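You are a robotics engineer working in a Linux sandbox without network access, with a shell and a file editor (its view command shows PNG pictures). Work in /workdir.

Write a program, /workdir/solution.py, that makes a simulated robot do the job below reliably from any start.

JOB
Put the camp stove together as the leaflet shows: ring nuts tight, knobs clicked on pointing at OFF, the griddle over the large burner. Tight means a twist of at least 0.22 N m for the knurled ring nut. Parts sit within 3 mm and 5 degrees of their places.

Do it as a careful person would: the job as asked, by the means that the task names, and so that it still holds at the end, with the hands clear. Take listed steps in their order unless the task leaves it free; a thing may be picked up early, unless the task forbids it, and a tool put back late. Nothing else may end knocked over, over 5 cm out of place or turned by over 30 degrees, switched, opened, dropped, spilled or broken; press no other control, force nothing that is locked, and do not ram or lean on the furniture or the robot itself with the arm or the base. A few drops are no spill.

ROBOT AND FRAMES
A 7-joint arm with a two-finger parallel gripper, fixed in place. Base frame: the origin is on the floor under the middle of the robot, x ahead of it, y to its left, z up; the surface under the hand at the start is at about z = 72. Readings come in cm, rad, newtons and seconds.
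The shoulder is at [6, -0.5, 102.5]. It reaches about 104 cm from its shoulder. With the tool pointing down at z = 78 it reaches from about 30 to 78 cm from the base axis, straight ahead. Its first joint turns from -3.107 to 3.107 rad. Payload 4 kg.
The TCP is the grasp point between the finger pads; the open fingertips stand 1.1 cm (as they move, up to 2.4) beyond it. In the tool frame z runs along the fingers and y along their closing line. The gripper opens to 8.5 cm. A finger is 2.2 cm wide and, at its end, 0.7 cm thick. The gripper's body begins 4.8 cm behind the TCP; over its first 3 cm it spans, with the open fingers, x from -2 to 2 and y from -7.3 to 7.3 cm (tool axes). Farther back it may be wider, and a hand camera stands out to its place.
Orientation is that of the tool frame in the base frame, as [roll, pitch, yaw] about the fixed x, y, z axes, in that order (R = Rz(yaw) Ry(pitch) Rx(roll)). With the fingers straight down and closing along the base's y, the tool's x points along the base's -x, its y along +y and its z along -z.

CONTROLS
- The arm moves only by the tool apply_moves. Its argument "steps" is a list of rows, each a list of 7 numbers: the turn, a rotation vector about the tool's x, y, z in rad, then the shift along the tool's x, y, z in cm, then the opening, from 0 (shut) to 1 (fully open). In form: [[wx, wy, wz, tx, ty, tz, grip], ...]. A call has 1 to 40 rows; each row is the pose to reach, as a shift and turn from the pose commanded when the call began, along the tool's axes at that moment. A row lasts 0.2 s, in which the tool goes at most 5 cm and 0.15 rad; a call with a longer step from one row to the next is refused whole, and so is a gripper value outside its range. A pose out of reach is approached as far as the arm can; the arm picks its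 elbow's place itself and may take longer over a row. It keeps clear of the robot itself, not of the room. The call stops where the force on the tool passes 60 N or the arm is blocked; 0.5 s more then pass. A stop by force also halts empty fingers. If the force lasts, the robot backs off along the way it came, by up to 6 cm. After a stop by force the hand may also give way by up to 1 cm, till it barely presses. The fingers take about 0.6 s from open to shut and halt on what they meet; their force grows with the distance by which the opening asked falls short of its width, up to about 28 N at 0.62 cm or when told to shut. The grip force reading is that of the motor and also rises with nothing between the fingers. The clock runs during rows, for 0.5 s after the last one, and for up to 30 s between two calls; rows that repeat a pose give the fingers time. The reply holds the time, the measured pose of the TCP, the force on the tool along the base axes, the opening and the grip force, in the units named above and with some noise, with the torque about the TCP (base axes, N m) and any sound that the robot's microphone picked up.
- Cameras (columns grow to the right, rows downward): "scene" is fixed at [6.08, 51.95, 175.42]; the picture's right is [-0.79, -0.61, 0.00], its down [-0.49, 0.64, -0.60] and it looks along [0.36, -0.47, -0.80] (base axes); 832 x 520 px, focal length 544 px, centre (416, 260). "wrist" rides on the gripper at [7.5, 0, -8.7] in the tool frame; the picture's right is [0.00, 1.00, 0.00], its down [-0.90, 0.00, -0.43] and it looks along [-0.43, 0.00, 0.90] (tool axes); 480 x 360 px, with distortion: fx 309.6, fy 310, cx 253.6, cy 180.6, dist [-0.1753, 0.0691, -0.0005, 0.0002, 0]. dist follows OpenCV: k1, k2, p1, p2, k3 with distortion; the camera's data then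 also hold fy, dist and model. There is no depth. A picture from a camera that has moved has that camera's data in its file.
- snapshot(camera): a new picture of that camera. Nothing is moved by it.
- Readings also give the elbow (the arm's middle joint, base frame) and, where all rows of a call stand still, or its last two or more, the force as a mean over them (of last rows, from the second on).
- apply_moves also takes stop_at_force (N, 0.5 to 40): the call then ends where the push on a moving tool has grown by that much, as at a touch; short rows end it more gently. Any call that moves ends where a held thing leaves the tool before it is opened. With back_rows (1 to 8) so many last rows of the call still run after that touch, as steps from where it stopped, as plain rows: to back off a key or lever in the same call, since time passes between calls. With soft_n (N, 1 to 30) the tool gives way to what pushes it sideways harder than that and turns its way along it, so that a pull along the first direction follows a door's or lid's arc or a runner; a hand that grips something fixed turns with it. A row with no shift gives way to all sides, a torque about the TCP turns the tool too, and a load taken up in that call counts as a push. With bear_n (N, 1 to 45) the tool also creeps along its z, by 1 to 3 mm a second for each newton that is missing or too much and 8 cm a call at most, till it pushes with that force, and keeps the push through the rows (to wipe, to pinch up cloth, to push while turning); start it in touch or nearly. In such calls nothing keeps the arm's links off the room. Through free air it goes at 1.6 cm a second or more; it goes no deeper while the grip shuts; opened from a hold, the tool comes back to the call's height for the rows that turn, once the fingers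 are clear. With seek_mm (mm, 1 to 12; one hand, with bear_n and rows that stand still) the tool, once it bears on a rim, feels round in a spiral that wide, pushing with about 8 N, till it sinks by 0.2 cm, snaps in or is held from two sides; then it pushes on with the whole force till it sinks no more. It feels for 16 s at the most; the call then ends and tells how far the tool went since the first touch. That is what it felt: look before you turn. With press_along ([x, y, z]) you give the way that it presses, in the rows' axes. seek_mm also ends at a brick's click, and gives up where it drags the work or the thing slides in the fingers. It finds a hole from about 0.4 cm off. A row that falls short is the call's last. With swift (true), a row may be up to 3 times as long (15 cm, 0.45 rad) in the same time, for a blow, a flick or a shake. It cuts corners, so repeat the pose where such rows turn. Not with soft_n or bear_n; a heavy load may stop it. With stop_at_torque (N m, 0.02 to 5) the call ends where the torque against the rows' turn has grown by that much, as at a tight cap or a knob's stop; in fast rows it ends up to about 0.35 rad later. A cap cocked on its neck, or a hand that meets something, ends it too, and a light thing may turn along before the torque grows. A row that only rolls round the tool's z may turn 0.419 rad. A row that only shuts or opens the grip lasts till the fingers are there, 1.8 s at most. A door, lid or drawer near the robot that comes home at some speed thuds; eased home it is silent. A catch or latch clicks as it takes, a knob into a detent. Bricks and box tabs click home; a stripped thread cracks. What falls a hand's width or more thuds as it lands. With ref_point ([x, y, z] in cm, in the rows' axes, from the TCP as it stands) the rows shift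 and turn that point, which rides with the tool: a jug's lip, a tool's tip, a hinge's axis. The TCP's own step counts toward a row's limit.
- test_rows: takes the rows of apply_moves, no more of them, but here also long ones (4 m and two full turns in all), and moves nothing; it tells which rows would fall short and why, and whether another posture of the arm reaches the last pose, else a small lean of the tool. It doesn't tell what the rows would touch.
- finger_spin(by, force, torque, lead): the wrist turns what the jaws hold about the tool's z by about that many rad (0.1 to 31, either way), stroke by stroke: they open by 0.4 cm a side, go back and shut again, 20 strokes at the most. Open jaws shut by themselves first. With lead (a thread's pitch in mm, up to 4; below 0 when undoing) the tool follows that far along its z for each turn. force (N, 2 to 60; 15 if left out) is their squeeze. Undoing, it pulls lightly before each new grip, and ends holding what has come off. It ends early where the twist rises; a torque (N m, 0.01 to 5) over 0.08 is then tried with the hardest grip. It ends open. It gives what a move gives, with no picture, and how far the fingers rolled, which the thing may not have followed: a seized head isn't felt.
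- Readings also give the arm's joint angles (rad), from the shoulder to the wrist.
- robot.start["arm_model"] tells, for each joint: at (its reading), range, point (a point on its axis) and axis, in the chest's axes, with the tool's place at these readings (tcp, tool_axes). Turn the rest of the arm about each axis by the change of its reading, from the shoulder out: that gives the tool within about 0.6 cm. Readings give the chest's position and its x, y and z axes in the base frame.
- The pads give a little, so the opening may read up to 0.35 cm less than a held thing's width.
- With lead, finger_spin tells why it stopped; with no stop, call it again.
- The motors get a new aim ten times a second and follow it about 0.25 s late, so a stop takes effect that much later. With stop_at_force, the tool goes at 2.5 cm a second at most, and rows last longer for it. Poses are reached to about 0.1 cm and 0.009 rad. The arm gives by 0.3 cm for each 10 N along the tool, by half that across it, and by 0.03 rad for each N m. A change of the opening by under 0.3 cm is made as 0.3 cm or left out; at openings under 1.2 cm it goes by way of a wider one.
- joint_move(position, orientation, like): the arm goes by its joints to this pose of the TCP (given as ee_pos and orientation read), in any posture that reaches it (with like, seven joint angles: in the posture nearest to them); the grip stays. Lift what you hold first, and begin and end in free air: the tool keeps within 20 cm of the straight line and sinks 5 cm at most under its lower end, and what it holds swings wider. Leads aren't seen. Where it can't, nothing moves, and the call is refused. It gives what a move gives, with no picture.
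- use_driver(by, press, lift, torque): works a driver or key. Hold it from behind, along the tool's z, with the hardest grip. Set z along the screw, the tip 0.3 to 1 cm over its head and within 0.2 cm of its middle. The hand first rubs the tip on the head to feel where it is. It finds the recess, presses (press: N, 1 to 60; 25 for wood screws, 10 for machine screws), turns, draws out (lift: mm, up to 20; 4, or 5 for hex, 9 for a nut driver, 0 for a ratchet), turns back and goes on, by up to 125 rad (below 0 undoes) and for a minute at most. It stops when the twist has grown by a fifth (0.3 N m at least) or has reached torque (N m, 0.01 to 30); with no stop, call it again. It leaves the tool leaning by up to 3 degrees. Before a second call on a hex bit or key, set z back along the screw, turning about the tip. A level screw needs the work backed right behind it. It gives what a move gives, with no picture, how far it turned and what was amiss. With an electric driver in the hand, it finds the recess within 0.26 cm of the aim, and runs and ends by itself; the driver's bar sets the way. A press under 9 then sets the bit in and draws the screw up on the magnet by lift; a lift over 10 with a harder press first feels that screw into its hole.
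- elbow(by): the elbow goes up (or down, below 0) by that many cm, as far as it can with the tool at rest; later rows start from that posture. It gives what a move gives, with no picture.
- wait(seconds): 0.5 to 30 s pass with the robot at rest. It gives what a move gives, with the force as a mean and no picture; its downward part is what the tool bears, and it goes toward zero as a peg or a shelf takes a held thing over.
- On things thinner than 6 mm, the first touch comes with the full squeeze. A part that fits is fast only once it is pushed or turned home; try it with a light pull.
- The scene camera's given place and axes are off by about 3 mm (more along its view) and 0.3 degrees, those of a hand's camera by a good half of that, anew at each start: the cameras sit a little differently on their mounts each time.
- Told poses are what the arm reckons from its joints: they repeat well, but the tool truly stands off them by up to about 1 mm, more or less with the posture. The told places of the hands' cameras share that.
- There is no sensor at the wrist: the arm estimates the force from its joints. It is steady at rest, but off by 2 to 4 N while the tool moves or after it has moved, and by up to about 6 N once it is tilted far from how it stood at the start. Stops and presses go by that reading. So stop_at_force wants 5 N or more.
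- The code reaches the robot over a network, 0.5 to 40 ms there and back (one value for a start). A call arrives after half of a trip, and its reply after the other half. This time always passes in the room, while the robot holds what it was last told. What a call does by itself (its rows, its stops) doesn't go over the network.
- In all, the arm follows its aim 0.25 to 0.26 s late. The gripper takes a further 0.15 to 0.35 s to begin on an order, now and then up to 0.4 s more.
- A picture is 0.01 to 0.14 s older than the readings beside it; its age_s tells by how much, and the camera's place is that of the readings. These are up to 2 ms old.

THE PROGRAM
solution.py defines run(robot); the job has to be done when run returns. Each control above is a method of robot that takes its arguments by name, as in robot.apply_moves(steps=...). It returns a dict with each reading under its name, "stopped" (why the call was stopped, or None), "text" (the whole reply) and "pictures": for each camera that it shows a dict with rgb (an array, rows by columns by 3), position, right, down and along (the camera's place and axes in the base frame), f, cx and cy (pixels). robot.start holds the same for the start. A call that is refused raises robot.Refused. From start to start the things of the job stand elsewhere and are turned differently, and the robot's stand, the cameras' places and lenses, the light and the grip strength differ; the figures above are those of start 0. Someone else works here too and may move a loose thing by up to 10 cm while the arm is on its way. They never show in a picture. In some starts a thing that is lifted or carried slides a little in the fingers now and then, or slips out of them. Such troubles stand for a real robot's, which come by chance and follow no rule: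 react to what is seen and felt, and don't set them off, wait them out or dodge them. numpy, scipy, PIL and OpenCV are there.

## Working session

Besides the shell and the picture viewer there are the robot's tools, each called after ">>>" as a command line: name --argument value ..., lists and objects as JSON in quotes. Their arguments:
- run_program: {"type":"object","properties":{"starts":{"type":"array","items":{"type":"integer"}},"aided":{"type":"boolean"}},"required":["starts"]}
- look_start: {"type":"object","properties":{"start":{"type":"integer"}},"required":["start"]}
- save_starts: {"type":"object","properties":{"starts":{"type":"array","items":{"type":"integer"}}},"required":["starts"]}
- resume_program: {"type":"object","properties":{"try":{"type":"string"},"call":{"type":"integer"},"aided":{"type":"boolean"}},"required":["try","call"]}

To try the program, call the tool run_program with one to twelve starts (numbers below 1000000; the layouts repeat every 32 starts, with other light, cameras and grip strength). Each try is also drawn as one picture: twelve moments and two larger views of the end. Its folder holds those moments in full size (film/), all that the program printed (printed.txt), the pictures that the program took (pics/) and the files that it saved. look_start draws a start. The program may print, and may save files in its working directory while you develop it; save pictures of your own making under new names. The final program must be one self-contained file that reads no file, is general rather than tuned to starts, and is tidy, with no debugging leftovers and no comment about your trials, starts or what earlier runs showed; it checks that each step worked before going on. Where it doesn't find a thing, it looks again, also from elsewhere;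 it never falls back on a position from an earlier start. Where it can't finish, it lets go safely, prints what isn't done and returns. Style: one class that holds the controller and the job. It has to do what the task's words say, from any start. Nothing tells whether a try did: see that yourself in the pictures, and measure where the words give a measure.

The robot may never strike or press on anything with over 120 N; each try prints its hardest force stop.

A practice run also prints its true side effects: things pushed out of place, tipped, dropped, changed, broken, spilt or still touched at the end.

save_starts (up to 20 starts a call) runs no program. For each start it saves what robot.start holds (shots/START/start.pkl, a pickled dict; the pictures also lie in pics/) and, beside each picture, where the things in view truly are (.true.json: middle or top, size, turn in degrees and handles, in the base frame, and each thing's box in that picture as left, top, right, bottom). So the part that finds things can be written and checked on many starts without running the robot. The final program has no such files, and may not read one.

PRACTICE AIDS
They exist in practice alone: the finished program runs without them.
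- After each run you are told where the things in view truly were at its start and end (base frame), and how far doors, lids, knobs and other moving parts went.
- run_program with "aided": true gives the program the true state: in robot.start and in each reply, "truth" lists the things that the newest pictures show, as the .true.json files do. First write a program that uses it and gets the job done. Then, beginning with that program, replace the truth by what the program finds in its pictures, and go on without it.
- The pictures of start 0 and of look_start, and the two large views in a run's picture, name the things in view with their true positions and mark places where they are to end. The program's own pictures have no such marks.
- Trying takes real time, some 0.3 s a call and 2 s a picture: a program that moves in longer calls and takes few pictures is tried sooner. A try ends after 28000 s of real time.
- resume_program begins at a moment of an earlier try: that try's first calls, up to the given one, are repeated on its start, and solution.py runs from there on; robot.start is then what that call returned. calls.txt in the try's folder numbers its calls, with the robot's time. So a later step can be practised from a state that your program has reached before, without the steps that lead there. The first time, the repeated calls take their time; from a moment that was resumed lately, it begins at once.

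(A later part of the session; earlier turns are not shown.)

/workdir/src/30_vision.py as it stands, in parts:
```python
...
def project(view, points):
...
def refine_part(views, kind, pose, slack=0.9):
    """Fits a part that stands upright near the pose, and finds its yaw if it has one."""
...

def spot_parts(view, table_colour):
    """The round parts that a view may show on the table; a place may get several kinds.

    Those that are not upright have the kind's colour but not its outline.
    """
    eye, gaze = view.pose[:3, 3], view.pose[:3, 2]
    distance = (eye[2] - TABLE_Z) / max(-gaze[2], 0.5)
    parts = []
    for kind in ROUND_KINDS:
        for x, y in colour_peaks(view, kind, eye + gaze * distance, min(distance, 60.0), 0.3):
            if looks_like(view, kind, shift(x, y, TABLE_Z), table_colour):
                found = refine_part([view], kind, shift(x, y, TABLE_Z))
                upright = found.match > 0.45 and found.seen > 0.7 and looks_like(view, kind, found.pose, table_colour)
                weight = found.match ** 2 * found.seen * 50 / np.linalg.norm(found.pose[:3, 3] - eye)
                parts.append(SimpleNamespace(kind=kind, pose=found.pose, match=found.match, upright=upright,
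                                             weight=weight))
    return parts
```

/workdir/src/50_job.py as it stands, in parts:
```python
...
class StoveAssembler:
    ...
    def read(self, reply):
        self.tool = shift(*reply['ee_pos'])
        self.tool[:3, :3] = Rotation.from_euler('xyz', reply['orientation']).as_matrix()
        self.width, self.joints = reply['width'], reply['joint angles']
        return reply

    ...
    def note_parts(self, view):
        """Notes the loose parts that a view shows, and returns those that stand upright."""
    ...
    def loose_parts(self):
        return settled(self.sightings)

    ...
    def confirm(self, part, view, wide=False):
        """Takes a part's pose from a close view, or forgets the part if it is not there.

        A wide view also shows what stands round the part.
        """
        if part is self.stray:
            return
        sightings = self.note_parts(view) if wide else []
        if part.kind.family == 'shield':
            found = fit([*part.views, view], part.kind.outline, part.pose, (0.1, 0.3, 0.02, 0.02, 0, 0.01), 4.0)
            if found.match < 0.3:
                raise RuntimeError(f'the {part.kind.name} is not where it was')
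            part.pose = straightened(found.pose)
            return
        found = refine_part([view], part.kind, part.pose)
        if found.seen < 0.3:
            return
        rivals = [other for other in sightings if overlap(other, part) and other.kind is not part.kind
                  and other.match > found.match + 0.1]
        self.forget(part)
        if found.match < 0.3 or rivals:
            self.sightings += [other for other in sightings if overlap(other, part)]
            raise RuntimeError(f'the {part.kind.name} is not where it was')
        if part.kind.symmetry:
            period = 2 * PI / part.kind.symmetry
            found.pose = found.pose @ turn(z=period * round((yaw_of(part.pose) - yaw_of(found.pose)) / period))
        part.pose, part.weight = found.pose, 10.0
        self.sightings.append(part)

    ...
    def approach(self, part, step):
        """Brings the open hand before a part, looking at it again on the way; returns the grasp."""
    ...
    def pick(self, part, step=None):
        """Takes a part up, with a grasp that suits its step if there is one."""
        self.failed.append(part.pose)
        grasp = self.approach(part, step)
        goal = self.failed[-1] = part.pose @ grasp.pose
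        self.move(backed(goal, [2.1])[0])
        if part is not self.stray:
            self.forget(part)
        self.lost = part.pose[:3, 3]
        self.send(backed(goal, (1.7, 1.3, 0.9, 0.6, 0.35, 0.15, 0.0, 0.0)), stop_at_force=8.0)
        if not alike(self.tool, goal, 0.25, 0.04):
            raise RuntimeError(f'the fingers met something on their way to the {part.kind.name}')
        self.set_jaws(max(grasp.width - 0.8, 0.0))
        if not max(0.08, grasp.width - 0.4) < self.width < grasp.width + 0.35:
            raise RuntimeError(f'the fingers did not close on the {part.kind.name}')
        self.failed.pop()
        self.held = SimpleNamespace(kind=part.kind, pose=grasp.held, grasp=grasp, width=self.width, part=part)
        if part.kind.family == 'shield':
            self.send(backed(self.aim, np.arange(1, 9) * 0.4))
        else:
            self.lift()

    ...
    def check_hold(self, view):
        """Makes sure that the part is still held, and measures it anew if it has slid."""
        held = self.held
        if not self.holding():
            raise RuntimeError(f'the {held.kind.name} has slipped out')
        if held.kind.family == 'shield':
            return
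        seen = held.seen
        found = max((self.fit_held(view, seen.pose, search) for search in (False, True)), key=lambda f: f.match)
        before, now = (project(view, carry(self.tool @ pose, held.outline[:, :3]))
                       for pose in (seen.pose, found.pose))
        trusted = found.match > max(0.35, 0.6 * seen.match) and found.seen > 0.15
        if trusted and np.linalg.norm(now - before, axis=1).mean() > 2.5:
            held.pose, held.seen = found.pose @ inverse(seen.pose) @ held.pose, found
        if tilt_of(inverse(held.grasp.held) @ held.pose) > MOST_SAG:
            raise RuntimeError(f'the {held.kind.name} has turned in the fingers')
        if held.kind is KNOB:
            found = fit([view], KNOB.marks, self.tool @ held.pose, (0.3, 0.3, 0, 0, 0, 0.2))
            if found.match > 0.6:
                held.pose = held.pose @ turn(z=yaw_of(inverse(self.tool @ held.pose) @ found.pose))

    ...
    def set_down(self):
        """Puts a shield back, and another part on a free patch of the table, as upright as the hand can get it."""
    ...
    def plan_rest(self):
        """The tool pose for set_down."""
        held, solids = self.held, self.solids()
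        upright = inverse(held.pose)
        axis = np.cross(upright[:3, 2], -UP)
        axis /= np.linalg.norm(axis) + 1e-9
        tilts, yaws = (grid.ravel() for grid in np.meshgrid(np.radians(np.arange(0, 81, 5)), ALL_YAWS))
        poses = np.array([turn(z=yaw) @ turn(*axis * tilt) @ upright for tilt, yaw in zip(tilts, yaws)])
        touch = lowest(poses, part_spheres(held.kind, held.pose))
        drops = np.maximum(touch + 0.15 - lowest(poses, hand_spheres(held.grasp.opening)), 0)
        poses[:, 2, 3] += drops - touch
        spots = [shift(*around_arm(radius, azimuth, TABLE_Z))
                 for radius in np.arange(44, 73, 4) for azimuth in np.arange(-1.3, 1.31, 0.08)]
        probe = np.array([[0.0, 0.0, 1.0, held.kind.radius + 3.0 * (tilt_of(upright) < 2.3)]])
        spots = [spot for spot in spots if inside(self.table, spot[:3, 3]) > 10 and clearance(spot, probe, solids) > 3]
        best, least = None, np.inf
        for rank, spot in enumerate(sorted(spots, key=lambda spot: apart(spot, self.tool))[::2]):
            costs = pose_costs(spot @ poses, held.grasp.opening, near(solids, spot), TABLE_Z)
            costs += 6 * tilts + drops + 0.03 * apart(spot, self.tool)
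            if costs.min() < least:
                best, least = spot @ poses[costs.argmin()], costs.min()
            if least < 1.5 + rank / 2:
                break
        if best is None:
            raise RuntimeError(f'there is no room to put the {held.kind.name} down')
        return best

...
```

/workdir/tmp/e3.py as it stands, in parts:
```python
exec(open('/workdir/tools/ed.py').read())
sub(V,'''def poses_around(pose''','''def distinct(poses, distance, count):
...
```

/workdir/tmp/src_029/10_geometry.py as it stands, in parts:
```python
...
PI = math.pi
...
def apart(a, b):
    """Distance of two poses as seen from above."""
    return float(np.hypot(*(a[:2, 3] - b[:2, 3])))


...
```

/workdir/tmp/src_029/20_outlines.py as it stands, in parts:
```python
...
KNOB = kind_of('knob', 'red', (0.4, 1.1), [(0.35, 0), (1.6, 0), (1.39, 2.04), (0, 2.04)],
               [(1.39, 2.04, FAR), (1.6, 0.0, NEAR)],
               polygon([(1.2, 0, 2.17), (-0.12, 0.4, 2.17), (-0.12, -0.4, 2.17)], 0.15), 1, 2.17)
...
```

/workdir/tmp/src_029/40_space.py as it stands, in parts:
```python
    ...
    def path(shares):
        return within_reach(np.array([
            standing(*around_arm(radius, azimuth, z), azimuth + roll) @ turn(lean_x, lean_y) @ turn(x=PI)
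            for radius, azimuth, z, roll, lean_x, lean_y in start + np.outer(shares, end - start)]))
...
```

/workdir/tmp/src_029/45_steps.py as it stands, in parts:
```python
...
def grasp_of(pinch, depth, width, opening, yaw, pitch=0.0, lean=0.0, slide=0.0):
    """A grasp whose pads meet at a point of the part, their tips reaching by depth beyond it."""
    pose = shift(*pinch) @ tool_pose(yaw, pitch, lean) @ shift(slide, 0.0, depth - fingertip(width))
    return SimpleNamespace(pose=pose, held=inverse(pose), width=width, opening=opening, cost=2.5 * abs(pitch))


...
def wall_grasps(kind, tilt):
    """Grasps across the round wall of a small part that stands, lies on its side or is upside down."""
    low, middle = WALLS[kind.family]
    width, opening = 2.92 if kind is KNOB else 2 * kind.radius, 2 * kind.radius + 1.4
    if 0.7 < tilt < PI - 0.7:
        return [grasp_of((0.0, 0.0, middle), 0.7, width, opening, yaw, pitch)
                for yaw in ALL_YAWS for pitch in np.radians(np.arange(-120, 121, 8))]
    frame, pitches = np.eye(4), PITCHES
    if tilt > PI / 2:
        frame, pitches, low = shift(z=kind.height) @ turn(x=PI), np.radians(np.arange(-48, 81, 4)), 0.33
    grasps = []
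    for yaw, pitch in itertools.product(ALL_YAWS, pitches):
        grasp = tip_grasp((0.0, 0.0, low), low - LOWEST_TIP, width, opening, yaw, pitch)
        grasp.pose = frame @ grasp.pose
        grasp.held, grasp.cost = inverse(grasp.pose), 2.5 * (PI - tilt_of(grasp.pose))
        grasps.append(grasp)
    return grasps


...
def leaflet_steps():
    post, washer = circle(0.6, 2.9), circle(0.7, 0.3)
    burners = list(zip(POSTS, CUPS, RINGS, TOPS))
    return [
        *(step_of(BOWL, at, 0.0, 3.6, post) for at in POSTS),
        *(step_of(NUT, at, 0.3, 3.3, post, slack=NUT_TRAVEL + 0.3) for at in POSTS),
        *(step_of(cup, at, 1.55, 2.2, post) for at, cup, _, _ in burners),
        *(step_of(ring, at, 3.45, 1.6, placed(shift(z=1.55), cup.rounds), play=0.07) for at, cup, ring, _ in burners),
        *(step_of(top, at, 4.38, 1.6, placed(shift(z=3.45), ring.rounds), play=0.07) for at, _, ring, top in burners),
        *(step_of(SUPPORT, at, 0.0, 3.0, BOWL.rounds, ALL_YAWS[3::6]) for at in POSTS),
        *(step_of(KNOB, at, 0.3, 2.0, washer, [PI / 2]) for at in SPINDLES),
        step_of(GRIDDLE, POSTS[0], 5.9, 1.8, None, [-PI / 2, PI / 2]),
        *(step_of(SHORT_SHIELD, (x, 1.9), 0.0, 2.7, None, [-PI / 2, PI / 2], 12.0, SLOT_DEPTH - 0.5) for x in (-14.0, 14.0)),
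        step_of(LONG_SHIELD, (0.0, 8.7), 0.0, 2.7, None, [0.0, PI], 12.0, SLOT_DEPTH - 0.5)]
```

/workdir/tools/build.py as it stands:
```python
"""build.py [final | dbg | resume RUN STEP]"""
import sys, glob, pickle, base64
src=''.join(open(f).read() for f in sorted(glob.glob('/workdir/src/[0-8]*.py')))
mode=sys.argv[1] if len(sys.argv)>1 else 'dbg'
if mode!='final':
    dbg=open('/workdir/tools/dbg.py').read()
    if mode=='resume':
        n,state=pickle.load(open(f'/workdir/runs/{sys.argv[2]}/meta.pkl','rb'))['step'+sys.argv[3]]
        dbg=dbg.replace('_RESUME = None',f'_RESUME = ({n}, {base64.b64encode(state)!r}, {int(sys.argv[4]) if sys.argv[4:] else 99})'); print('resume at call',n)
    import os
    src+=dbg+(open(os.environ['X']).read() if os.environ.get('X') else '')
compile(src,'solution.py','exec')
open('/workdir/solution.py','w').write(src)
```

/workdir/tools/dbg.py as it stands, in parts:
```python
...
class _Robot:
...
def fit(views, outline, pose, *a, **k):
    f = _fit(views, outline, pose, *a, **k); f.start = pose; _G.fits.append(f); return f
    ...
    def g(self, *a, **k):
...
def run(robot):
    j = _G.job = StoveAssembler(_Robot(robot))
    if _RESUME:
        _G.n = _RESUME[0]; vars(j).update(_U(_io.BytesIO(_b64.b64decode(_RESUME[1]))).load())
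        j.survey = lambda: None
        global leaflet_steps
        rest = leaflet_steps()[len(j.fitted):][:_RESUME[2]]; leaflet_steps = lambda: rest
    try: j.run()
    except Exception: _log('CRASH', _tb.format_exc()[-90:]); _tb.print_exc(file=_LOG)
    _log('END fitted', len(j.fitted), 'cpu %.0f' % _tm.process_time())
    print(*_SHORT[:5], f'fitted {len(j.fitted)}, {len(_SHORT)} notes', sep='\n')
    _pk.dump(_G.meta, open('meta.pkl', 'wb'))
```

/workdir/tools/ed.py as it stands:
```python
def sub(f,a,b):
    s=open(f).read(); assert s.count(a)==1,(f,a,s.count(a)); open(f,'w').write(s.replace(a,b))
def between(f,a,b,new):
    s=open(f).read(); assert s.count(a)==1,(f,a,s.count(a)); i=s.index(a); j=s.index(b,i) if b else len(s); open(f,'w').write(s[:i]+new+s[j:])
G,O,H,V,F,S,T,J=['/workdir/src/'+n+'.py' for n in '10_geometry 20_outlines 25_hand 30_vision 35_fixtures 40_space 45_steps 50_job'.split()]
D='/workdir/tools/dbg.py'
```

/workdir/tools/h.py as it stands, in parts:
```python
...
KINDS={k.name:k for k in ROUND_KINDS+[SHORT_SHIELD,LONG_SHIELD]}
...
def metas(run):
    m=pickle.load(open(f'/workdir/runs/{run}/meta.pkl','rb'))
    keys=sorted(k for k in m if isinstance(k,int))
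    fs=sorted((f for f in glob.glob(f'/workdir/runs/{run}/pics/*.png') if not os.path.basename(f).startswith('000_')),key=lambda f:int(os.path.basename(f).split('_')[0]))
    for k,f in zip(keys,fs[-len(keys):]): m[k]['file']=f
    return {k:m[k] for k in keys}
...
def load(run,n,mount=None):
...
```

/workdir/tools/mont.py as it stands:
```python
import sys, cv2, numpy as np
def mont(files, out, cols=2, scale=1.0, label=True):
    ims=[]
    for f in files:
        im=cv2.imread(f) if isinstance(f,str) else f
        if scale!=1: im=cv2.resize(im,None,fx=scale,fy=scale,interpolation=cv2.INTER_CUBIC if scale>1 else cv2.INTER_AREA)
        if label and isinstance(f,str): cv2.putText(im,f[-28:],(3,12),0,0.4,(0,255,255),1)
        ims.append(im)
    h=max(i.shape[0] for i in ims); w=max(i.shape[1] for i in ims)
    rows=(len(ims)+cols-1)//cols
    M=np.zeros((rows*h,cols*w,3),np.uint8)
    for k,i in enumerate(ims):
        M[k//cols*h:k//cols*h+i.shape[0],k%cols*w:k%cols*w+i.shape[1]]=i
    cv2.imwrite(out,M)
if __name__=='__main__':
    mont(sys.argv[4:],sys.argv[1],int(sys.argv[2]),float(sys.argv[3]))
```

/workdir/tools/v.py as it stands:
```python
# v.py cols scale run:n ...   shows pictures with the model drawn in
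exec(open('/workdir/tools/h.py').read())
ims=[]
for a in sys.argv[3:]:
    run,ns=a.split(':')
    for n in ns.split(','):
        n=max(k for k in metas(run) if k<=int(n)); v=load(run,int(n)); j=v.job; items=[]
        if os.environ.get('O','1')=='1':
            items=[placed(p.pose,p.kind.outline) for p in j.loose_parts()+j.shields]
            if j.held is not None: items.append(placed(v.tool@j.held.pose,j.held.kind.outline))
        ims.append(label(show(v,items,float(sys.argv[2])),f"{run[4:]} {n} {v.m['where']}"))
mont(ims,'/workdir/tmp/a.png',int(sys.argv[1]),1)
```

```bash
cd /workdir && O=0 python3 tools/v.py 3 1 033_start156:501,504,508,511,536,556 && cat tools/h.py
```

```text
import sys, glob, pickle, json, time
sys.path.insert(0,'/workdir/tools')
exec(''.join(open(f).read() for f in sorted(glob.glob('/workdir/src/[0-8]*.py'))))
from mont import mont
np.set_printoptions(precision=2,suppress=True,linewidth=170)
def rec(run,n): return pickle.load(open(glob.glob(f'{run}/v_{n:03d}_*.pkl')[0],'rb'))
def loadv(run,n,mount=np.eye(4)):
    r=rec(run,n); v=make_view(r['pic'],mount); v.r=r; v.raw=r['pic']['rgb']
    v.tool=shift(*r['p']); v.tool[:3,:3]=r['R']
    if 'dist' in r['pic']:
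        for h in finger_hulls(r['width']): blank_out(v,carry(v.tool,h))
    return v
def truth(s): return json.load(open(f'/workdir/shots/{s%32}/pics/000_scene.true.json'))['things']
def show(v,items=(),scale=2,mask=False,texts=()):
    im=cv2.resize(v.raw[...,::-1],None,fx=scale,fy=scale,interpolation=cv2.INTER_CUBIC)
    if mask:
        m=cv2.resize(v.clear,None,fx=scale,fy=scale)<.5; im[m,0]=200
    for o in items:
        vis=((v.pose[:3,3]-o[:,:3])*o[:,6:]).sum(1)>0
        for u in (project(v,o[vis,:3])+.5)*scale-.5:
            if np.all(np.abs(u)<1e4): cv2.circle(im,(int(u[0]*16),int(u[1]*16)),12,(255,0,255),-1,cv2.LINE_AA,4)
    for p,t in texts:
        u=project(v,p)*scale; cv2.putText(im,t,(int(u[0]),int(u[1])),0,.45,(0,255,255),1)
    return im
import io as _io, functools, os
KINDS={k.name:k for k in ROUND_KINDS+[SHORT_SHIELD,LONG_SHIELD]}
class _U(pickle.Unpickler):
    def persistent_load(self,n): return KINDS[n]
@functools.lru_cache(None)
def metas(run):
    m=pickle.load(open(f'/workdir/runs/{run}/meta.pkl','rb'))
    keys=sorted(k for k in m if isinstance(k,int))
    fs=sorted((f for f in glob.glob(f'/workdir/runs/{run}/pics/*.png') if not os.path.basename(f).startswith('000_')),key=lambda f:int(os.path.basename(f).split('_')[0]))
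    for k,f in zip(keys,fs[-len(keys):]): m[k]['file']=f
    return {k:m[k] for k in keys}
class Fake:
    start=dict(ee_pos=[43,0,110],orientation=[PI,0,0],width=8.5,**{'joint angles':[0]*7})
def load(run,n,mount=None):
    m=metas(run)[n]; pic=json.load(open(m['file'][:-3]+'json')); pic['rgb']=cv2.imread(m['file'])[...,::-1]
    wrist='dist' in pic
    v=make_view(pic,(m['mount'] if mount is None else mount) if wrist else np.eye(4)); v.raw=pic['rgb']; v.tool=m['tool']; v.m=m; v.n=n; v.pic=pic
    if wrist:
        for h in finger_hulls(m['width']): blank_out(v,carry(v.tool,h))
    v.job=StoveAssembler(Fake())
    if m['state']: vars(v.job).update(_U(_io.BytesIO(m['state'])).load())
    return v
def label(im,t):
    im=np.ascontiguousarray(im); cv2.putText(im,t,(4,16),0,.55,(0,255,255),1); return im
```

View /workdir/tmp/a.png

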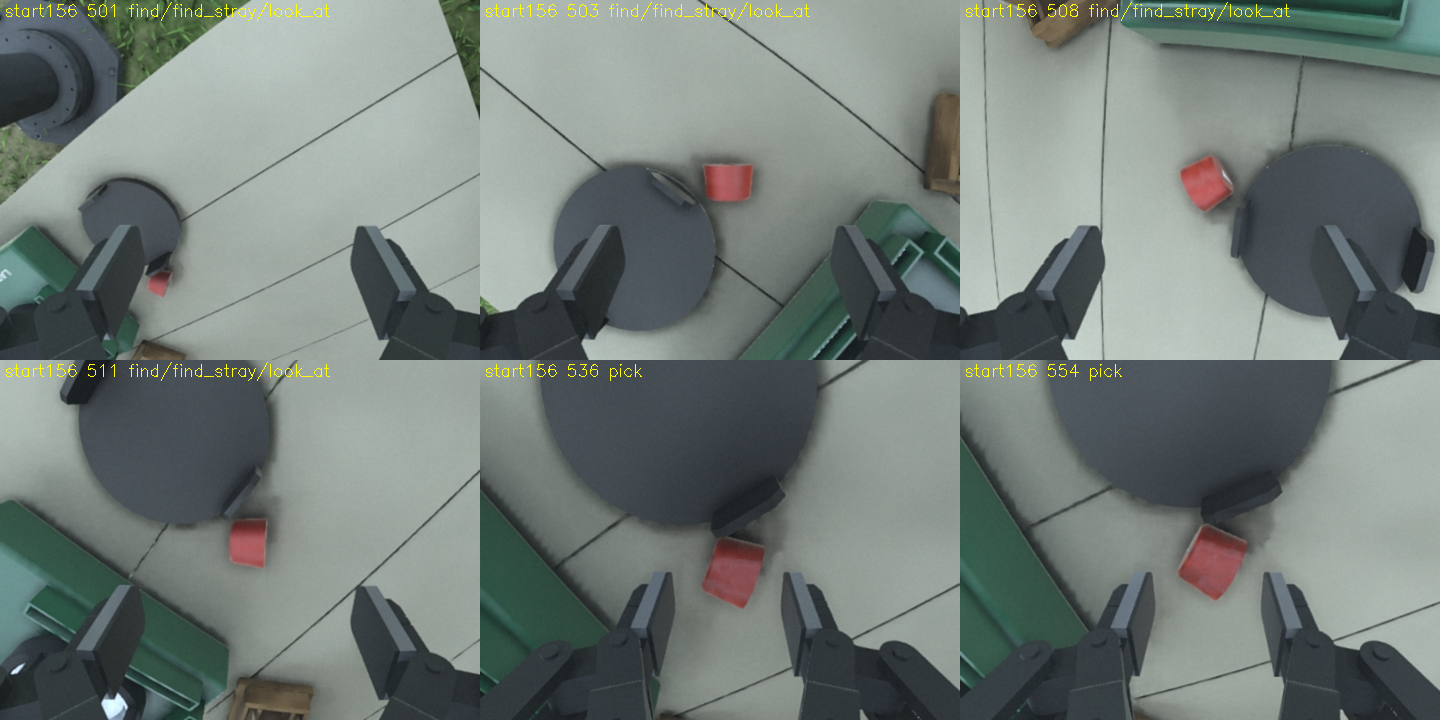

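```bash
cd /workdir && cat > tools/t31.py <<'E'
exec(open('/workdir/tools/h.py').read())
for d in sorted(glob.glob('/workdir/runs/033*')+glob.glob('/workdir/runs/029*')):
    run=os.path.basename(d); M=pickle.load(open(d+'/meta.pkl','rb')); out=[]
    if 'step12' not in M: continue
    a,b=M['step12'][0],M.get('step14',(9999,))[0]
    for n,m in metas(run).items():
        if a<n<b and m['where']=='pick':
            v=load(run,n)
            if v.job.held is not None: continue
            ks=[p for p in v.job.loose_parts() if p.kind is KNOB]
            if not ks: continue
            p=min(ks,key=lambda p:apart(p.pose,v.tool))
            f=refine_part([v],KNOB,p.pose); g=fit([v],KNOB.marks,f.pose,(0.1,0.1,0,0,0,0.2))
            out.append(f'{f.match:.2f}/{g.match:.2f}')
    print(run,*out)
E
python3 tools/t31.py
```

```text
029_start147 0.86/0.95 0.72/0.97 0.90/0.92 0.84/0.97
029_start148 0.81/0.93 0.79/0.94 0.89/0.88 0.86/0.92
029_start149 0.77/0.95 0.74/0.97 0.78/0.92 0.81/0.94
029_start150 0.72/0.87 0.73/0.93 0.87/0.82 0.83/0.91
029_start151 0.88/0.97 0.79/0.99 0.91/0.97 0.86/0.98
029_start152 0.76/0.96 0.77/0.97 0.83/0.93 0.74/0.98
029_start153 0.84/0.94 0.71/0.98 0.92/0.95 0.83/0.97
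029_start154 0.92/0.96 0.88/0.98 0.93/0.95 0.89/0.95
033_start148 0.83/0.90 0.71/0.95 0.89/0.83 0.79/0.92
033_start156 0.83/0.90 0.61/0.94 0.71/0.92 0.70/0.95 0.48/0.10 0.41/0.25 0.47/0.17 0.29/0.10 0.36/0.12 0.31/0.11 0.44/0.13 0.39/0.14 0.32/0.14 0.54/0.22 0.39/0.08 0.41/0.32 0.40/0.16 0.43/0.20 0.81/0.94 0.78/0.96
033_start2004 0.78/0.69 0.74/0.84 0.88/0.68 0.77/0.76
033_start2020 0.91/0.96 0.77/0.98 0.91/0.95 0.82/0.97
033_start2035 0.83/0.79 0.67/0.85 0.87/0.81 0.80/0.78
033_start2041 0.84/0.73 0.70/0.97 0.88/0.66 0.78/0.85
033_start2047 0.75/0.91 0.71/0.94 0.88/0.78 0.81/0.90
```

```bash
cd /workdir && rm -rf tmp/src_033 && cp -r src tmp/src_033 && cat > tmp/e.py <<'E'
exec(open('/workdir/tools/ed.py').read())
sub(T,'''    """Grasps across the round wall of a small part that stands, lies on its side or is upside down."""
''','''    """Grasps across the round wall of a small part in any posture; one on its side also offers its faces."""
''')
sub(T,'''        return [grasp_of((0.0, 0.0, middle), 0.7, width, opening, yaw, pitch)
                for yaw in ALL_YAWS for pitch in np.radians(np.arange(-120, 121, 8))]
''','''        by_faces = [grasp_of((0.0, 0.0, kind.height / 2), 0.7, kind.height, opening, yaw, 0.0, lean)
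                    for yaw in ALL_YAWS for lean in (-PI / 2, PI / 2)]
        for grasp in by_faces:
            grasp.cost = 12.0
        return by_faces + [grasp_of((0.0, 0.0, middle), 0.7, width, opening, yaw, pitch)
                           for yaw in ALL_YAWS for pitch in np.radians(np.arange(-120, 121, 8))]
''')
sub(T,"washer, [PI / 2]) for at","washer, [PI / 2], slack=0.85) for at")
sub(J,'''        if part.kind.symmetry:
            period''','''        if part.kind is KNOB and found.match + self.fit_pointer(view, found.pose).match < 1.0:
            self.lost = found.pose[:3, 3]
            raise RuntimeError('the knob does not stand upright')
        if part.kind.symmetry:
            period''')
sub(J,'''            found = fit([view], KNOB.marks, self.tool @ held.pose, (0.3, 0.3, 0, 0, 0, 0.2))
''','''            found = fit_pointer(view, self.tool @ held.pose)
''')
sub(J,"self.fit_pointer(","fit_pointer(")
sub(V,'''def spot_parts(view''','''def fit_pointer(view, knob):
    return fit([view], KNOB.marks, knob, (0.3, 0.3, 0, 0, 0, 0.2))


def spot_parts(view''')
sub(J,'''        """The tool pose for set_down."""''','''        """The tool pose for set_down; a part that is held by its faces stays on its side."""''')
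sub(J,"np.radians(np.arange(0, 81, 5)), ALL_YAWS","np.radians(np.arange(0, 91, 5)), ALL_YAWS")
sub(J,"costs += 6 * tilts + drops","costs += 6 * np.abs(tilts - PI / 2 * abs(upright[2, 1])) + drops")
sub(J,'''        self.failed.append(part.pose)
        grasp = self.approach(part, step)
''','''        self.failed.append(part.pose)
        self.lost = part.pose[:3, 3] if part is self.stray else self.lost
        grasp = self.approach(part, step)
''')
E
python3 tmp/e.py && python3 tools/build.py resume 033_start156 13 1; grep -n "^\[ *4[89][0-9]" runs/033_start156/log.txt | cut -c1-160; ls runs/033_start156
```

```text
resume at call 481
271:[ 481 1252.2] STEP 13 knob
272:[ 481 1252.2]   plan r60 az11 roll-0.73 lean[-0. -0.] room 5.00 cpu 0.2
273:[ 483 1256.3]   confirm m0.80 s1.00 [0.2 0.3 0. ] [0.  0.  0.7] 
274:[ 483 1256.3]   plan r60 az11 roll-0.72 lean[-0.  0.] room 5.00 cpu 0.2
275:[ 485 1258.5]   confirm m0.78 s1.00 [ 0.07 -0.07  0.  ] [ 0.   0.  -0.3] 
276:[ 490 1264.0]   picked w 3.0 [0.78, 0.83] vs plan [-0.04  0.15 -0.03] [ 0.  -0.2  0.7] free [ 0.02 -0.01 -0.08] [ 0.8  0.4 -0. ]
277:[ 491 1267.1] SLIP knob tool [63.56, 9.6, 89.13] since grip 4.6 moved [-0.68 -1.82 14.05]
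278:[ 491 1267.1] STOP apply_moves stopped in row 12: the held thing left the tool; the commanded pose is now the measured one w 2.09 F [1.1, 0.8, 0.3]
279:[ 491 1267.1] HEARD thud put_on
280:[ 491 1267.1] MISHAP in put_on : a move was stopped: stopped in row 12: the held thing left the tool; the commanded pose is now the measured one | []
281:[ 491 1267.1]    last stopped in row 12: the held thing left the tool; the commanded pose is now the measured one F [1.1, 0.8, 0.3] T [-0.03, 0.22, 0.1] w 2
282:[ 498 1283.4] OUT OF REACH find/find_stray/look_at [59.07, 6.09, 92.24] [-0.326, 0.665, -0.358, 1.454, -0.213, 1.037, 2.477]
283:[ 498 1283.4]   elbow [-0.632, 0.86, -1.004, 1.436, 0.351, 1.063, 2.04] [-0.326, 0.665, -0.358, 1.454, -0.213, 1.037, 2.477] [ 0.    0.02 -0.03]
calls.txt
film
film.png
log.txt
meta.pkl
pics
printed.txt
solution.py
```

>>> resume_program --try "033_start156" --call 481 --aided true

```text
start 156: the program ran to its end; ended at 1355 s after 62 calls; force stops 0; side effects: stove knob1 on the floor; picture: runs/034_start156/film.png
truly, at the start (base frame, cm): camp stove body middle [35.6, -19.5, 75.9], turned -137.0 degrees; drip bowl middle [9.5, -64.1, 72.7], turned -52.0 degrees; large burner cup middle [13.0, -36.6, 73.2], turned 158.0 degrees; large flame ring middle [19.7, -47.6, 72.7], turned -136.0 degrees; large burner top middle [72.2, 0.5, 72.6], turned -138.0 degrees; pan support middle [64.0, -16.6, 75.3], turned -135.0 degrees; drip bowl middle [22.3, -69.2, 72.7], turned -120.0 degrees; small burner cup middle [32.2, -53.9, 73.2], turned -141.0 degrees; small flame ring middle [28.3, -60.4, 72.7], turned -138.0 degrees; small burner top middle [-1.5, -42.4, 72.6], turned 131.0 degrees; pan support middle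 [81.8, -18.7, 75.3], turned -121.0 degrees; short wind shield middle [52.5, -27.2, 78.0], turned -108.0 degrees; short wind shield middle [48.0, -41.3, 78.0], turned -108.0 degrees; long wind shield middle [54.2, -35.6, 78.0], turned -108.0 degrees; pitta griddle middle [51.6, 0.8, 73.8], turned -135.0 degrees; knurled ring nut middle [13.7, -27.3, 72.5], turned -123.0 degrees
truly, at the end (base frame, cm): camp stove body middle [35.6, -19.5, 75.9], turned -137.0 degrees; drip bowl middle [31.0, -25.2, 77.7], turned -9.0 degrees; large burner cup middle [41.6, -15.3, 79.8], turned -116.0 degrees; large flame ring middle [41.6, -15.4, 81.2], turned -87.0 degrees; large burner top middle [41.6, -15.3, 82.0], turned -155.0 degrees; pan support middle [31.1, -25.1, 80.3], turned -137.0 degrees; drip bowl middle [41.7, -15.5, 77.7], turned -62.0 degrees; small burner cup middle [31.0, -25.2, 79.8], turned -110.0 degrees; small flame ring middle [31.0, -25.3, 81.2], turned -111.0 degrees; small burner top middle [31.1, -25.3, 82.0], turned -54.0 degrees; pan support middle [41.7, -15.4, 80.3], turned -137.0 degrees; short wind shield middle [52.5, -27.2, 78.0], turned -108.0 degrees; short wind shield middle [48.0, -41.3, 78.0], turned -108.0 degrees; long wind shield middle [54.2, -35.6, 78.0], turned -108.0 degrees; pitta griddle middle [51.6, 0.8, 73.8], turned -135.0 degrees; knurled ring nut middle [31.0, -25.1, 77.8], turned -79.0 degrees
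Stopped, because no knob was found. Not fitted: knob
491 s13 MISHAP in put_on : a move was stopped: stopped in row 12: the held thing left the tool; the commanded pose is 
fitted 13, 1 notes
```

```bash
cd /workdir && cut -c1-200 runs/034_start156/log.txt | head -30; O=0 python3 tools/v.py 3 1 034_start156:483,493,495,497,499,501
```

```text
[ 481    0.0] STEP 13 knob
[ 481    0.0]   plan r60 az11 roll-0.73 lean[-0. -0.] room 5.00 cpu 0.2
[ 483 1256.3]   confirm m0.93 s1.00 [0.19 0.26 0.  ] [0.  0.  0.7] 
[ 483 1256.3]   plan r60 az11 roll-0.72 lean[-0. -0.] room 5.00 cpu 0.2
[ 485 1258.6]   confirm m0.96 s1.00 [ 0.04 -0.    0.  ] [ 0.   0.  -0.1] 
[ 490 1264.1]   picked w 3.0 [0.75, 0.8] vs plan [ 0.02  0.04 -0.  ] [0.1 0.1 0.8] free [ 0.01  0.   -0.06] [ 1.   0.6 -0. ]
[ 491 1267.4] SLIP knob tool [63.41, 9.19, 89.14] since grip 4.9 moved [-0.99 -2.19 14.05]
[ 491 1267.4] STOP apply_moves stopped in row 12: the held thing left the tool; the commanded pose is now the measured one w 2.09 F [1.7, 0.1, 0.8]
[ 491 1267.4] HEARD thud put_on
[ 491 1267.4] MISHAP in put_on : a move was stopped: stopped in row 12: the held thing left the tool; the commanded pose is now the measured one | []
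[ 491 1267.4]    last stopped in row 12: the held thing left the tool; the commanded pose is now the measured one F [1.7, 0.1, 0.8] T [0.06, 0.32, 0.08] w 2.09 miss [28.82 34.94 -0.89] [  0.2   0.2 11
[ 492 1268.9] HEARD thud, thud recover
[ 498 1283.6] OUT OF REACH find/find_stray/look_at [58.77, 5.78, 92.24] [-0.333, 0.658, -0.36, 1.464, -0.208, 1.033, 2.47]
[ 498 1283.6]   elbow [-0.641, 0.855, -1.005, 1.449, 0.353, 1.058, 2.035] [-0.333, 0.658, -0.36, 1.464, -0.208, 1.033, 2.47] [-0.05  0.04 -0.03]
[ 501 1286.0]   stray hunt knob None None
[ 513 1305.8] OUT OF REACH find/sweep [-1.03, -66.56, 111.01] [-1.588, 0.553, 0.187, 1.002, -0.134, 1.15, 0.08]
[ 513 1305.8]   elbow [-1.333, 0.607, 0.74, 1.014, -0.524, 1.22, 0.29] [-1.588, 0.553, 0.187, 1.002, -0.134, 1.15, 0.08] [0.   0.01 0.01]
[ 524 1323.3] OUT OF REACH find/sweep [57.48, 7.91, 110.88] [-0.257, 0.607, -0.351, 0.944, -0.241, 1.693, 1.717]
[ 524 1323.3]   elbow [-0.405, 0.67, -0.728, 0.939, -0.019, 1.67, 1.578] [-0.257, 0.607, -0.351, 0.944, -0.241, 1.693, 1.717] [0.01 0.02 0.02]
[ 543 1355.1] END fitted 13 cpu 19
```

View /workdir/runs/034_start156/film.png

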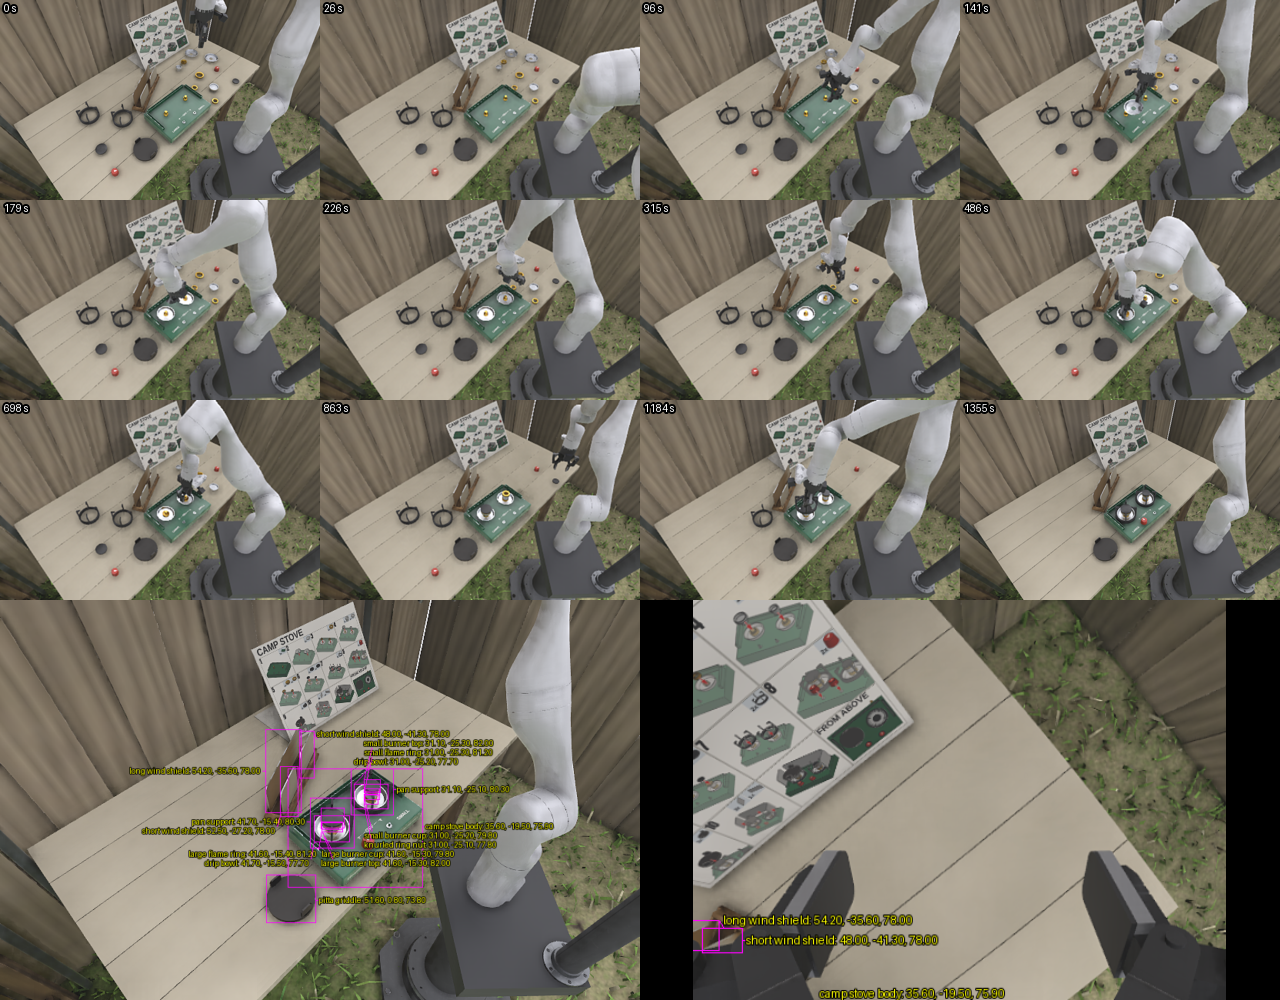

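```bash
cd /workdir && python3 - <<'E'
s=open('tools/dbg.py').read()
s=s.replace("        j.survey = lambda: None\n","        j.survey = lambda: None; j.read(robot.start); j.aim = j.tool\n")
open('tools/dbg.py','w').write(s)
E
python3 tools/build.py resume 033_start156 13 1; sed -n 489,497p runs/033_start156/calls.txt | cut -c1-150
```

```text
resume at call 481
489 1262.5 s snapshot
490 1264.0 s apply_moves
491 1267.1 s apply_moves
492 1268.6 s apply_moves
493 1270.8 s apply_moves
494 1270.8 s snapshot
495 1274.5 s apply_moves
496 1274.5 s snapshot
497 1281.3 s apply_moves
```

>>> resume_program --try "033_start156" --call 495 --aided true

```text
start 156: the program ran to its end; ended at 1355 s after 46 calls; force stops 0; side effects: none; picture: runs/035_start156/film.png
truly, at the start (base frame, cm): camp stove body middle [35.6, -19.5, 75.9], turned -137.0 degrees; drip bowl middle [9.5, -64.1, 72.7], turned -52.0 degrees; large burner cup middle [13.0, -36.6, 73.2], turned 158.0 degrees; large flame ring middle [19.7, -47.6, 72.7], turned -136.0 degrees; large burner top middle [72.2, 0.5, 72.6], turned -138.0 degrees; pan support middle [64.0, -16.6, 75.3], turned -135.0 degrees; drip bowl middle [22.3, -69.2, 72.7], turned -120.0 degrees; small burner cup middle [32.2, -53.9, 73.2], turned -141.0 degrees; small flame ring middle [28.3, -60.4, 72.7], turned -138.0 degrees; small burner top middle [-1.5, -42.4, 72.6], turned 131.0 degrees; pan support middle [81.8, -18.7, 75.3], turned -121.0 degrees; short wind shield middle [52.5, -27.2, 78.0], turned -108.0 degrees; short wind shield middle [48.0, -41.3, 78.0], turned -108.0 degrees; long wind shield middle [54.2, -35.6, 78.0], turned -108.0 degrees; pitta griddle middle [51.6, 0.8, 73.8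], turned -135.0 degrees; knurled ring nut middle [13.7, -27.3, 72.5], turned -123.0 degrees
truly, at the end (base frame, cm): camp stove body middle [35.6, -19.5, 75.9], turned -137.0 degrees; drip bowl middle [31.0, -25.2, 77.7], turned -9.0 degrees; large burner cup middle [41.6, -15.3, 79.8], turned -116.0 degrees; large flame ring middle [41.6, -15.4, 81.2], turned -87.0 degrees; large burner top middle [41.6, -15.3, 82.0], turned -155.0 degrees; pan support middle [31.1, -25.1, 80.3], turned -137.0 degrees; drip bowl middle [41.7, -15.5, 77.7], turned -62.0 degrees; small burner cup middle [31.0, -25.2, 79.8], turned -110.0 degrees; small flame ring middle [31.0, -25.3, 81.2], turned -111.0 degrees; small burner top middle [31.1, -25.3, 82.0], turned -54.0 degrees; pan support middle [41.7, -15.4, 80.3], turned -137.0 degrees; short wind shield middle [52.5, -27.2, 78.0], turned -108.0 degrees; short wind shield middle [48.0, -41.3, 78.0], turned -108.0 degrees; long wind shield middle [54.2, -35.6, 78.0], turned -108.0 degrees; pitta griddle middle [51.6, 0.8, 73.8], turned -135.0 degrees; knurled ring nut middle [31.0, -25.1, 77.8], turned -79.0 degrees
Stopped, because no knob was found. Not fitted: knob
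483 s13 MISHAP in pick/confirm : the knob is not where it was
fitted 13, 1 notes
```

```bash
cd /workdir && cut -c1-200 runs/035_start156/log.txt | head -30; cat > tools/t32.py <<'E'
exec(open('/workdir/tools/h.py').read())
run=sys.argv[1]; kind=KINDS[sys.argv[2]]
for n,m in metas(run).items():
    v=load(run,n); j=v.job; j.hints=[]; up=j.note_parts(v)
    print(n,m['where'],[(p.upright,round(p.match,2),p.pose[:2,3]) for p in up+j.hints if p.kind is kind], project(v,np.array([55.4,-6.5,73.4])))
E
python3 tools/t32.py 035_start156 knob
```

```text
[ 481    0.0] STEP 13 knob
[ 481    0.0]   plan r60 az11 roll-0.73 lean[-0. -0.] room 5.00 cpu 0.2
[ 483 1283.3] MISHAP in pick/confirm : the knob is not where it was | ['m0.13 s1.00 [ 0.03 -0.01  0.  ] [ 0.  0. -0.]', 'm0.13 s1.00 [-0.05 -0.03  0.  ] [ 0.  0. -0.]']
[ 483 1283.3]    last None F [0.2, -1.1, 0.3] T [0.16, 0.12, 0.14] w 4.63 miss [0.   0.02 0.17] [-0.4  0.  -0.1] q [0.211, 0.867, 0.028, 1.196, -0.017, 1.084, -0.717]
[ 511 1324.5] OUT OF REACH find/sweep [34.62, 43.54, 110.88] [0.592, 0.604, -0.33, 0.944, -0.251, 1.693, 1.721]
[ 511 1324.5]   elbow [0.436, 0.67, -0.728, 0.935, -0.012, 1.672, 1.569] [0.592, 0.604, -0.33, 0.944, -0.251, 1.693, 1.721] [ 0.04 -0.02  0.01]
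[ 524 1349.9] OUT OF REACH find/sweep [12.24, -66.59, 110.97] [-1.346, 0.557, 0.272, 1.004, -0.192, 1.155, 0.106]
[ 524 1349.9]   elbow [-1.124, 0.614, 0.764, 1.011, -0.541, 1.227, 0.291] [-1.346, 0.557, 0.272, 1.004, -0.192, 1.155, 0.106] [ 0.01  0.02 -0.01]
[ 527 1355.1] END fitted 13 cpu 17
483 pick [] [525.24 142.44]
487 find/sweep [] [401.89 342.95]
489 find/sweep [] [289.84 309.28]
491 find/sweep [] [163.12 317.06]
493 find/sweep [] [ 64.59 364.74]
495 find/sweep [] [-14.67 468.98]
497 find/sweep [] [-113.31  684.76]
499 find/sweep [] [ 19.73 -96.08]
501 find/sweep [] [126.88 -44.31]
503 find/sweep [] [201.49  37.18]
505 find/sweep [] [236.88 156.84]
507 find/sweep [] [219.09 285.08]
509 find/sweep [] [157.07 383.78]
512 find/sweep [] [ 63.08 444.06]
514 find/sweep [] [-88.01 494.15]
516 find/sweep [] [348.84 319.5 ]
518 find/sweep [] [223.11 308.44]
520 find/sweep [] [107.96 337.29]
522 find/sweep [] [ 23.48 410.14]
525 find/sweep [] [-61.14 560.45]
```

```bash
cd /workdir && O=0 python3 tools/v.py 3 1 035_start156:489,491,505,507,516,518
```

```text
(no output)
```

View /workdir/tmp/a.png

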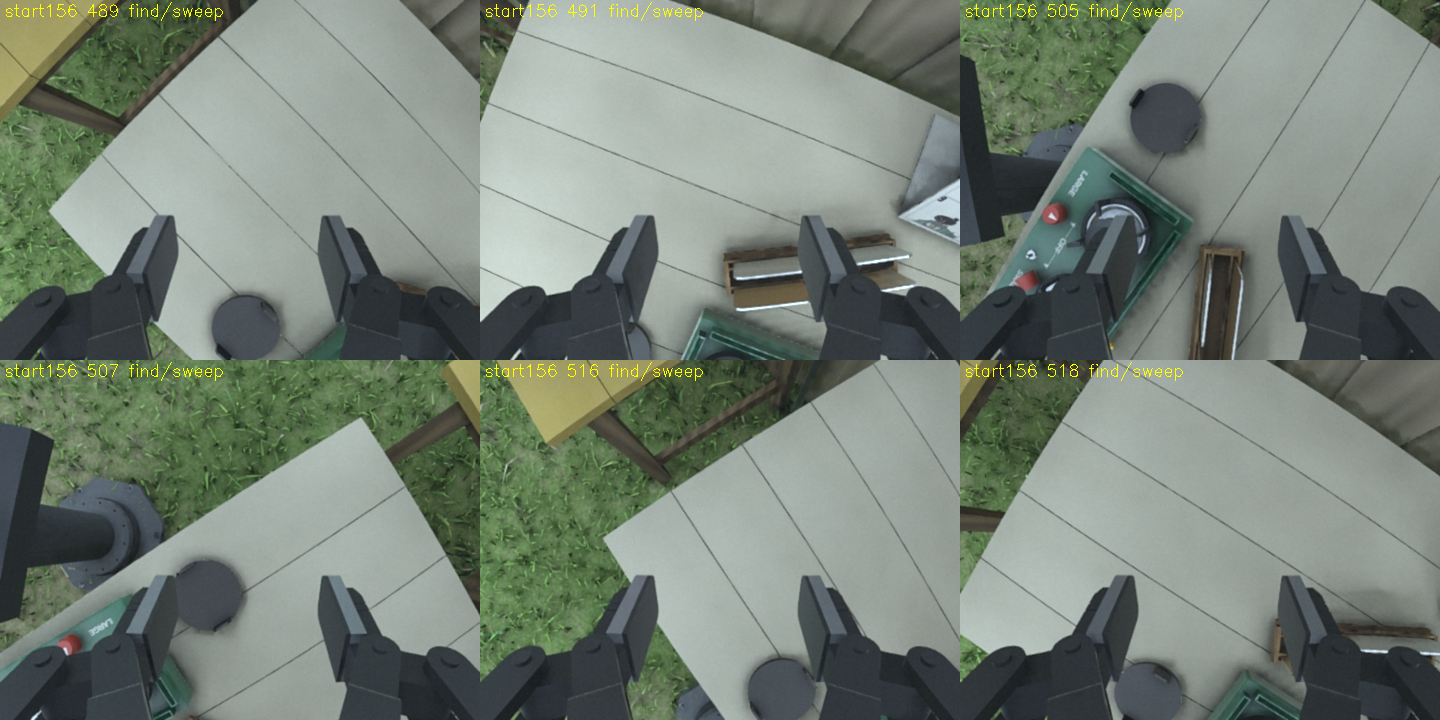

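```bash
cd /workdir && ls tmp/*.py tools/*.py | tr '\n' ' '; for f in $(ls -t tmp/x*.py tools/x*.py 2>/dev/null | head -2); do echo "== $f"; cat $f; done
```

```text
tmp/b1.py tmp/e.py tmp/e1.py tmp/e2.py tmp/e3.py tmp/g.py tmp/g1.py tmp/g2.py tmp/sh.py tmp/x.py tmp/x1.py tools/base.py tools/build.py tools/c1.py tools/cal1.py tools/data.py tools/dbg.py tools/ed.py tools/ex1.py tools/ex2.py tools/ex3.py tools/ex4.py tools/ex5.py tools/ex6.py tools/geo.py tools/h.py tools/handbox.py tools/k1.py tools/lay.py tools/map.py tools/meas1.py tools/meas2.py tools/meas3.py tools/mont.py tools/q.py tools/r1.py tools/r2.py tools/r3.py tools/s.py tools/t1.py tools/t10.py tools/t11.py tools/t12.py tools/t13.py tools/t14.py tools/t15.py tools/t16.py tools/t17.py tools/t18.py tools/t19.py tools/t2.py tools/t20.py tools/t21.py tools/t22.py tools/t23.py tools/t24.py tools/t25.py tools/t26.py tools/t27.py tools/t28.py tools/t29.py tools/t3.py tools/t30.py tools/t31.py tools/t32.py tools/t4.py tools/t5.py tools/t6.py tools/t7.py tools/t8.py tools/t9.py tools/u.py tools/v.py tools/x_data.py tools/x_drop.py tools/x_e2e.py tools/x_flip.py tools/x_probe.py tools/x_shield.py tools/x_shield2.py tools/x_sup.py tools/z.py == tools/x_shield2.py
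_send0 = StoveAssembler.send
def _send1(self, poses, **k):
    held = self.held
    if held is not None and held.kind.family == 'shield' and len(self.fitted) not in _G.done:
        mode = (len(self.fitted) + int(self.stove[0, 3] * 10)) % 3
        if mode == 0 and 'lower' in _G.stack and 'stop_at_force' in k or mode == 1 and _G.stack[-1] == 'pick':
            _G.done.add(len(self.fitted))
            _send0(self, poses[:6], **k); self.set_jaws(1.3); self.width = 0.0; self.opening = 0.0
            _log('LET GO', held.kind.name, mode, self.tool[:3, 3])
            raise RuntimeError('a move was stopped: test slip')
        if mode == 2 and 'lower' in _G.stack:
            _G.done.add(len(self.fitted)); raise RuntimeError('test: put it back')
    return _send0(self, poses, **k)
_G.done = set()
StoveAssembler.send = _send1
_spin0 = StoveAssembler.spin
def _spin1(self, **k):
    r = _spin0(self, **k); n = len(self.fitted); _G.spins = getattr(_G, 'spins', 0) + 1
    if n not in _G.done and (n == 2 and r[1] or n == 3 and k['by'] > 0 and self.stove[0, 3] > 36):
        _G.done.add(n); raise RuntimeError('test: spin cut off')
    return r
StoveAssembler.spin = _spin1
== tools/x_shield.py
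_TIMES = [1.6,1.9,2.1,3.0,3.3,3.4,3.6,3.9,4.1,4.4,4.5,4.7,5.2,6.1,6.4,6.9,7.0,7.8,8.1,8.8,10.5,12.0]
_G.when = None
_send0 = StoveAssembler.send
def _send1(self, poses, **k):
    if _G.when is not None and self.held is not None and self.held.kind.family == 'shield':
        n = max(1, round((_G.when - (_G.t - _G.grip[0])) / 0.2))
        if n <= len(poses) and n < 39:
            _G.when = None
            moves = inverse(self.aim) @ np.array([*poses[:n + 1], poses[min(n, len(poses) - 1)]])
            rows = np.c_[Rotation.from_matrix(moves[:, :3, :3]).as_rotvec(), moves[:, :3, 3], np.zeros(len(moves))]
            rows[max(n - 2, 0):, 6] = 0.15
            self.read(self.robot.apply_moves(steps=rows.tolist())); self.aim = self.tool; self.opening = 1.3
            _log('LET GO', self.held.kind.name, self.tool[:3, 3], 'after %.1f' % (_G.t - _G.grip[0]))
            raise _Fell()
    return _send0(self, poses, **k)
class _Fell(Exception): pass
StoveAssembler.send = _send1
_orig = StoveAssembler.fit_part
def _fp4(self, step):
    rng = np.random.default_rng(int(abs(self.stove[0, 3]) * 10) + len(self.fitted)); kind = step.kind
    if kind.family != 'shield': return _orig(self, step)
    _G.when = rng.choice(_TIMES)
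    try: return _orig(self, step)
    except _Fell:
        place = (self.tool @ self.held.pose)[:3, 3]; self.held = None; self.opening = 8.5
        self.move(lifted(self.aim, [3.0])[0])
        _G.meta[f'fell{len(self.fitted)}'] = (_G.n, _state(self)); ns = []; ts = []
        for slant, roll in STRAY_VIEWS:
            self.look_at(np.r_[place[:2], TABLE_Z + 4], 38.0, slant, roll, 100.0); ns.append(_G.n)
            ts = max(ts, [(t['centre'], t['tilt'], t['yaw']) for t in _G.truth if t['name'] == kind.name], key=len)
        _log('DATA', repr(dict(kind=kind.name, step=len(self.fitted), place=place.round(1).tolist(), views=ns, truth=ts)))
        self.fitted.append(SimpleNamespace(kind=NUT, pose=self.stove @ shift(z=-4)))
StoveAssembler.fit_part = _fp4
_SKIP = True
```

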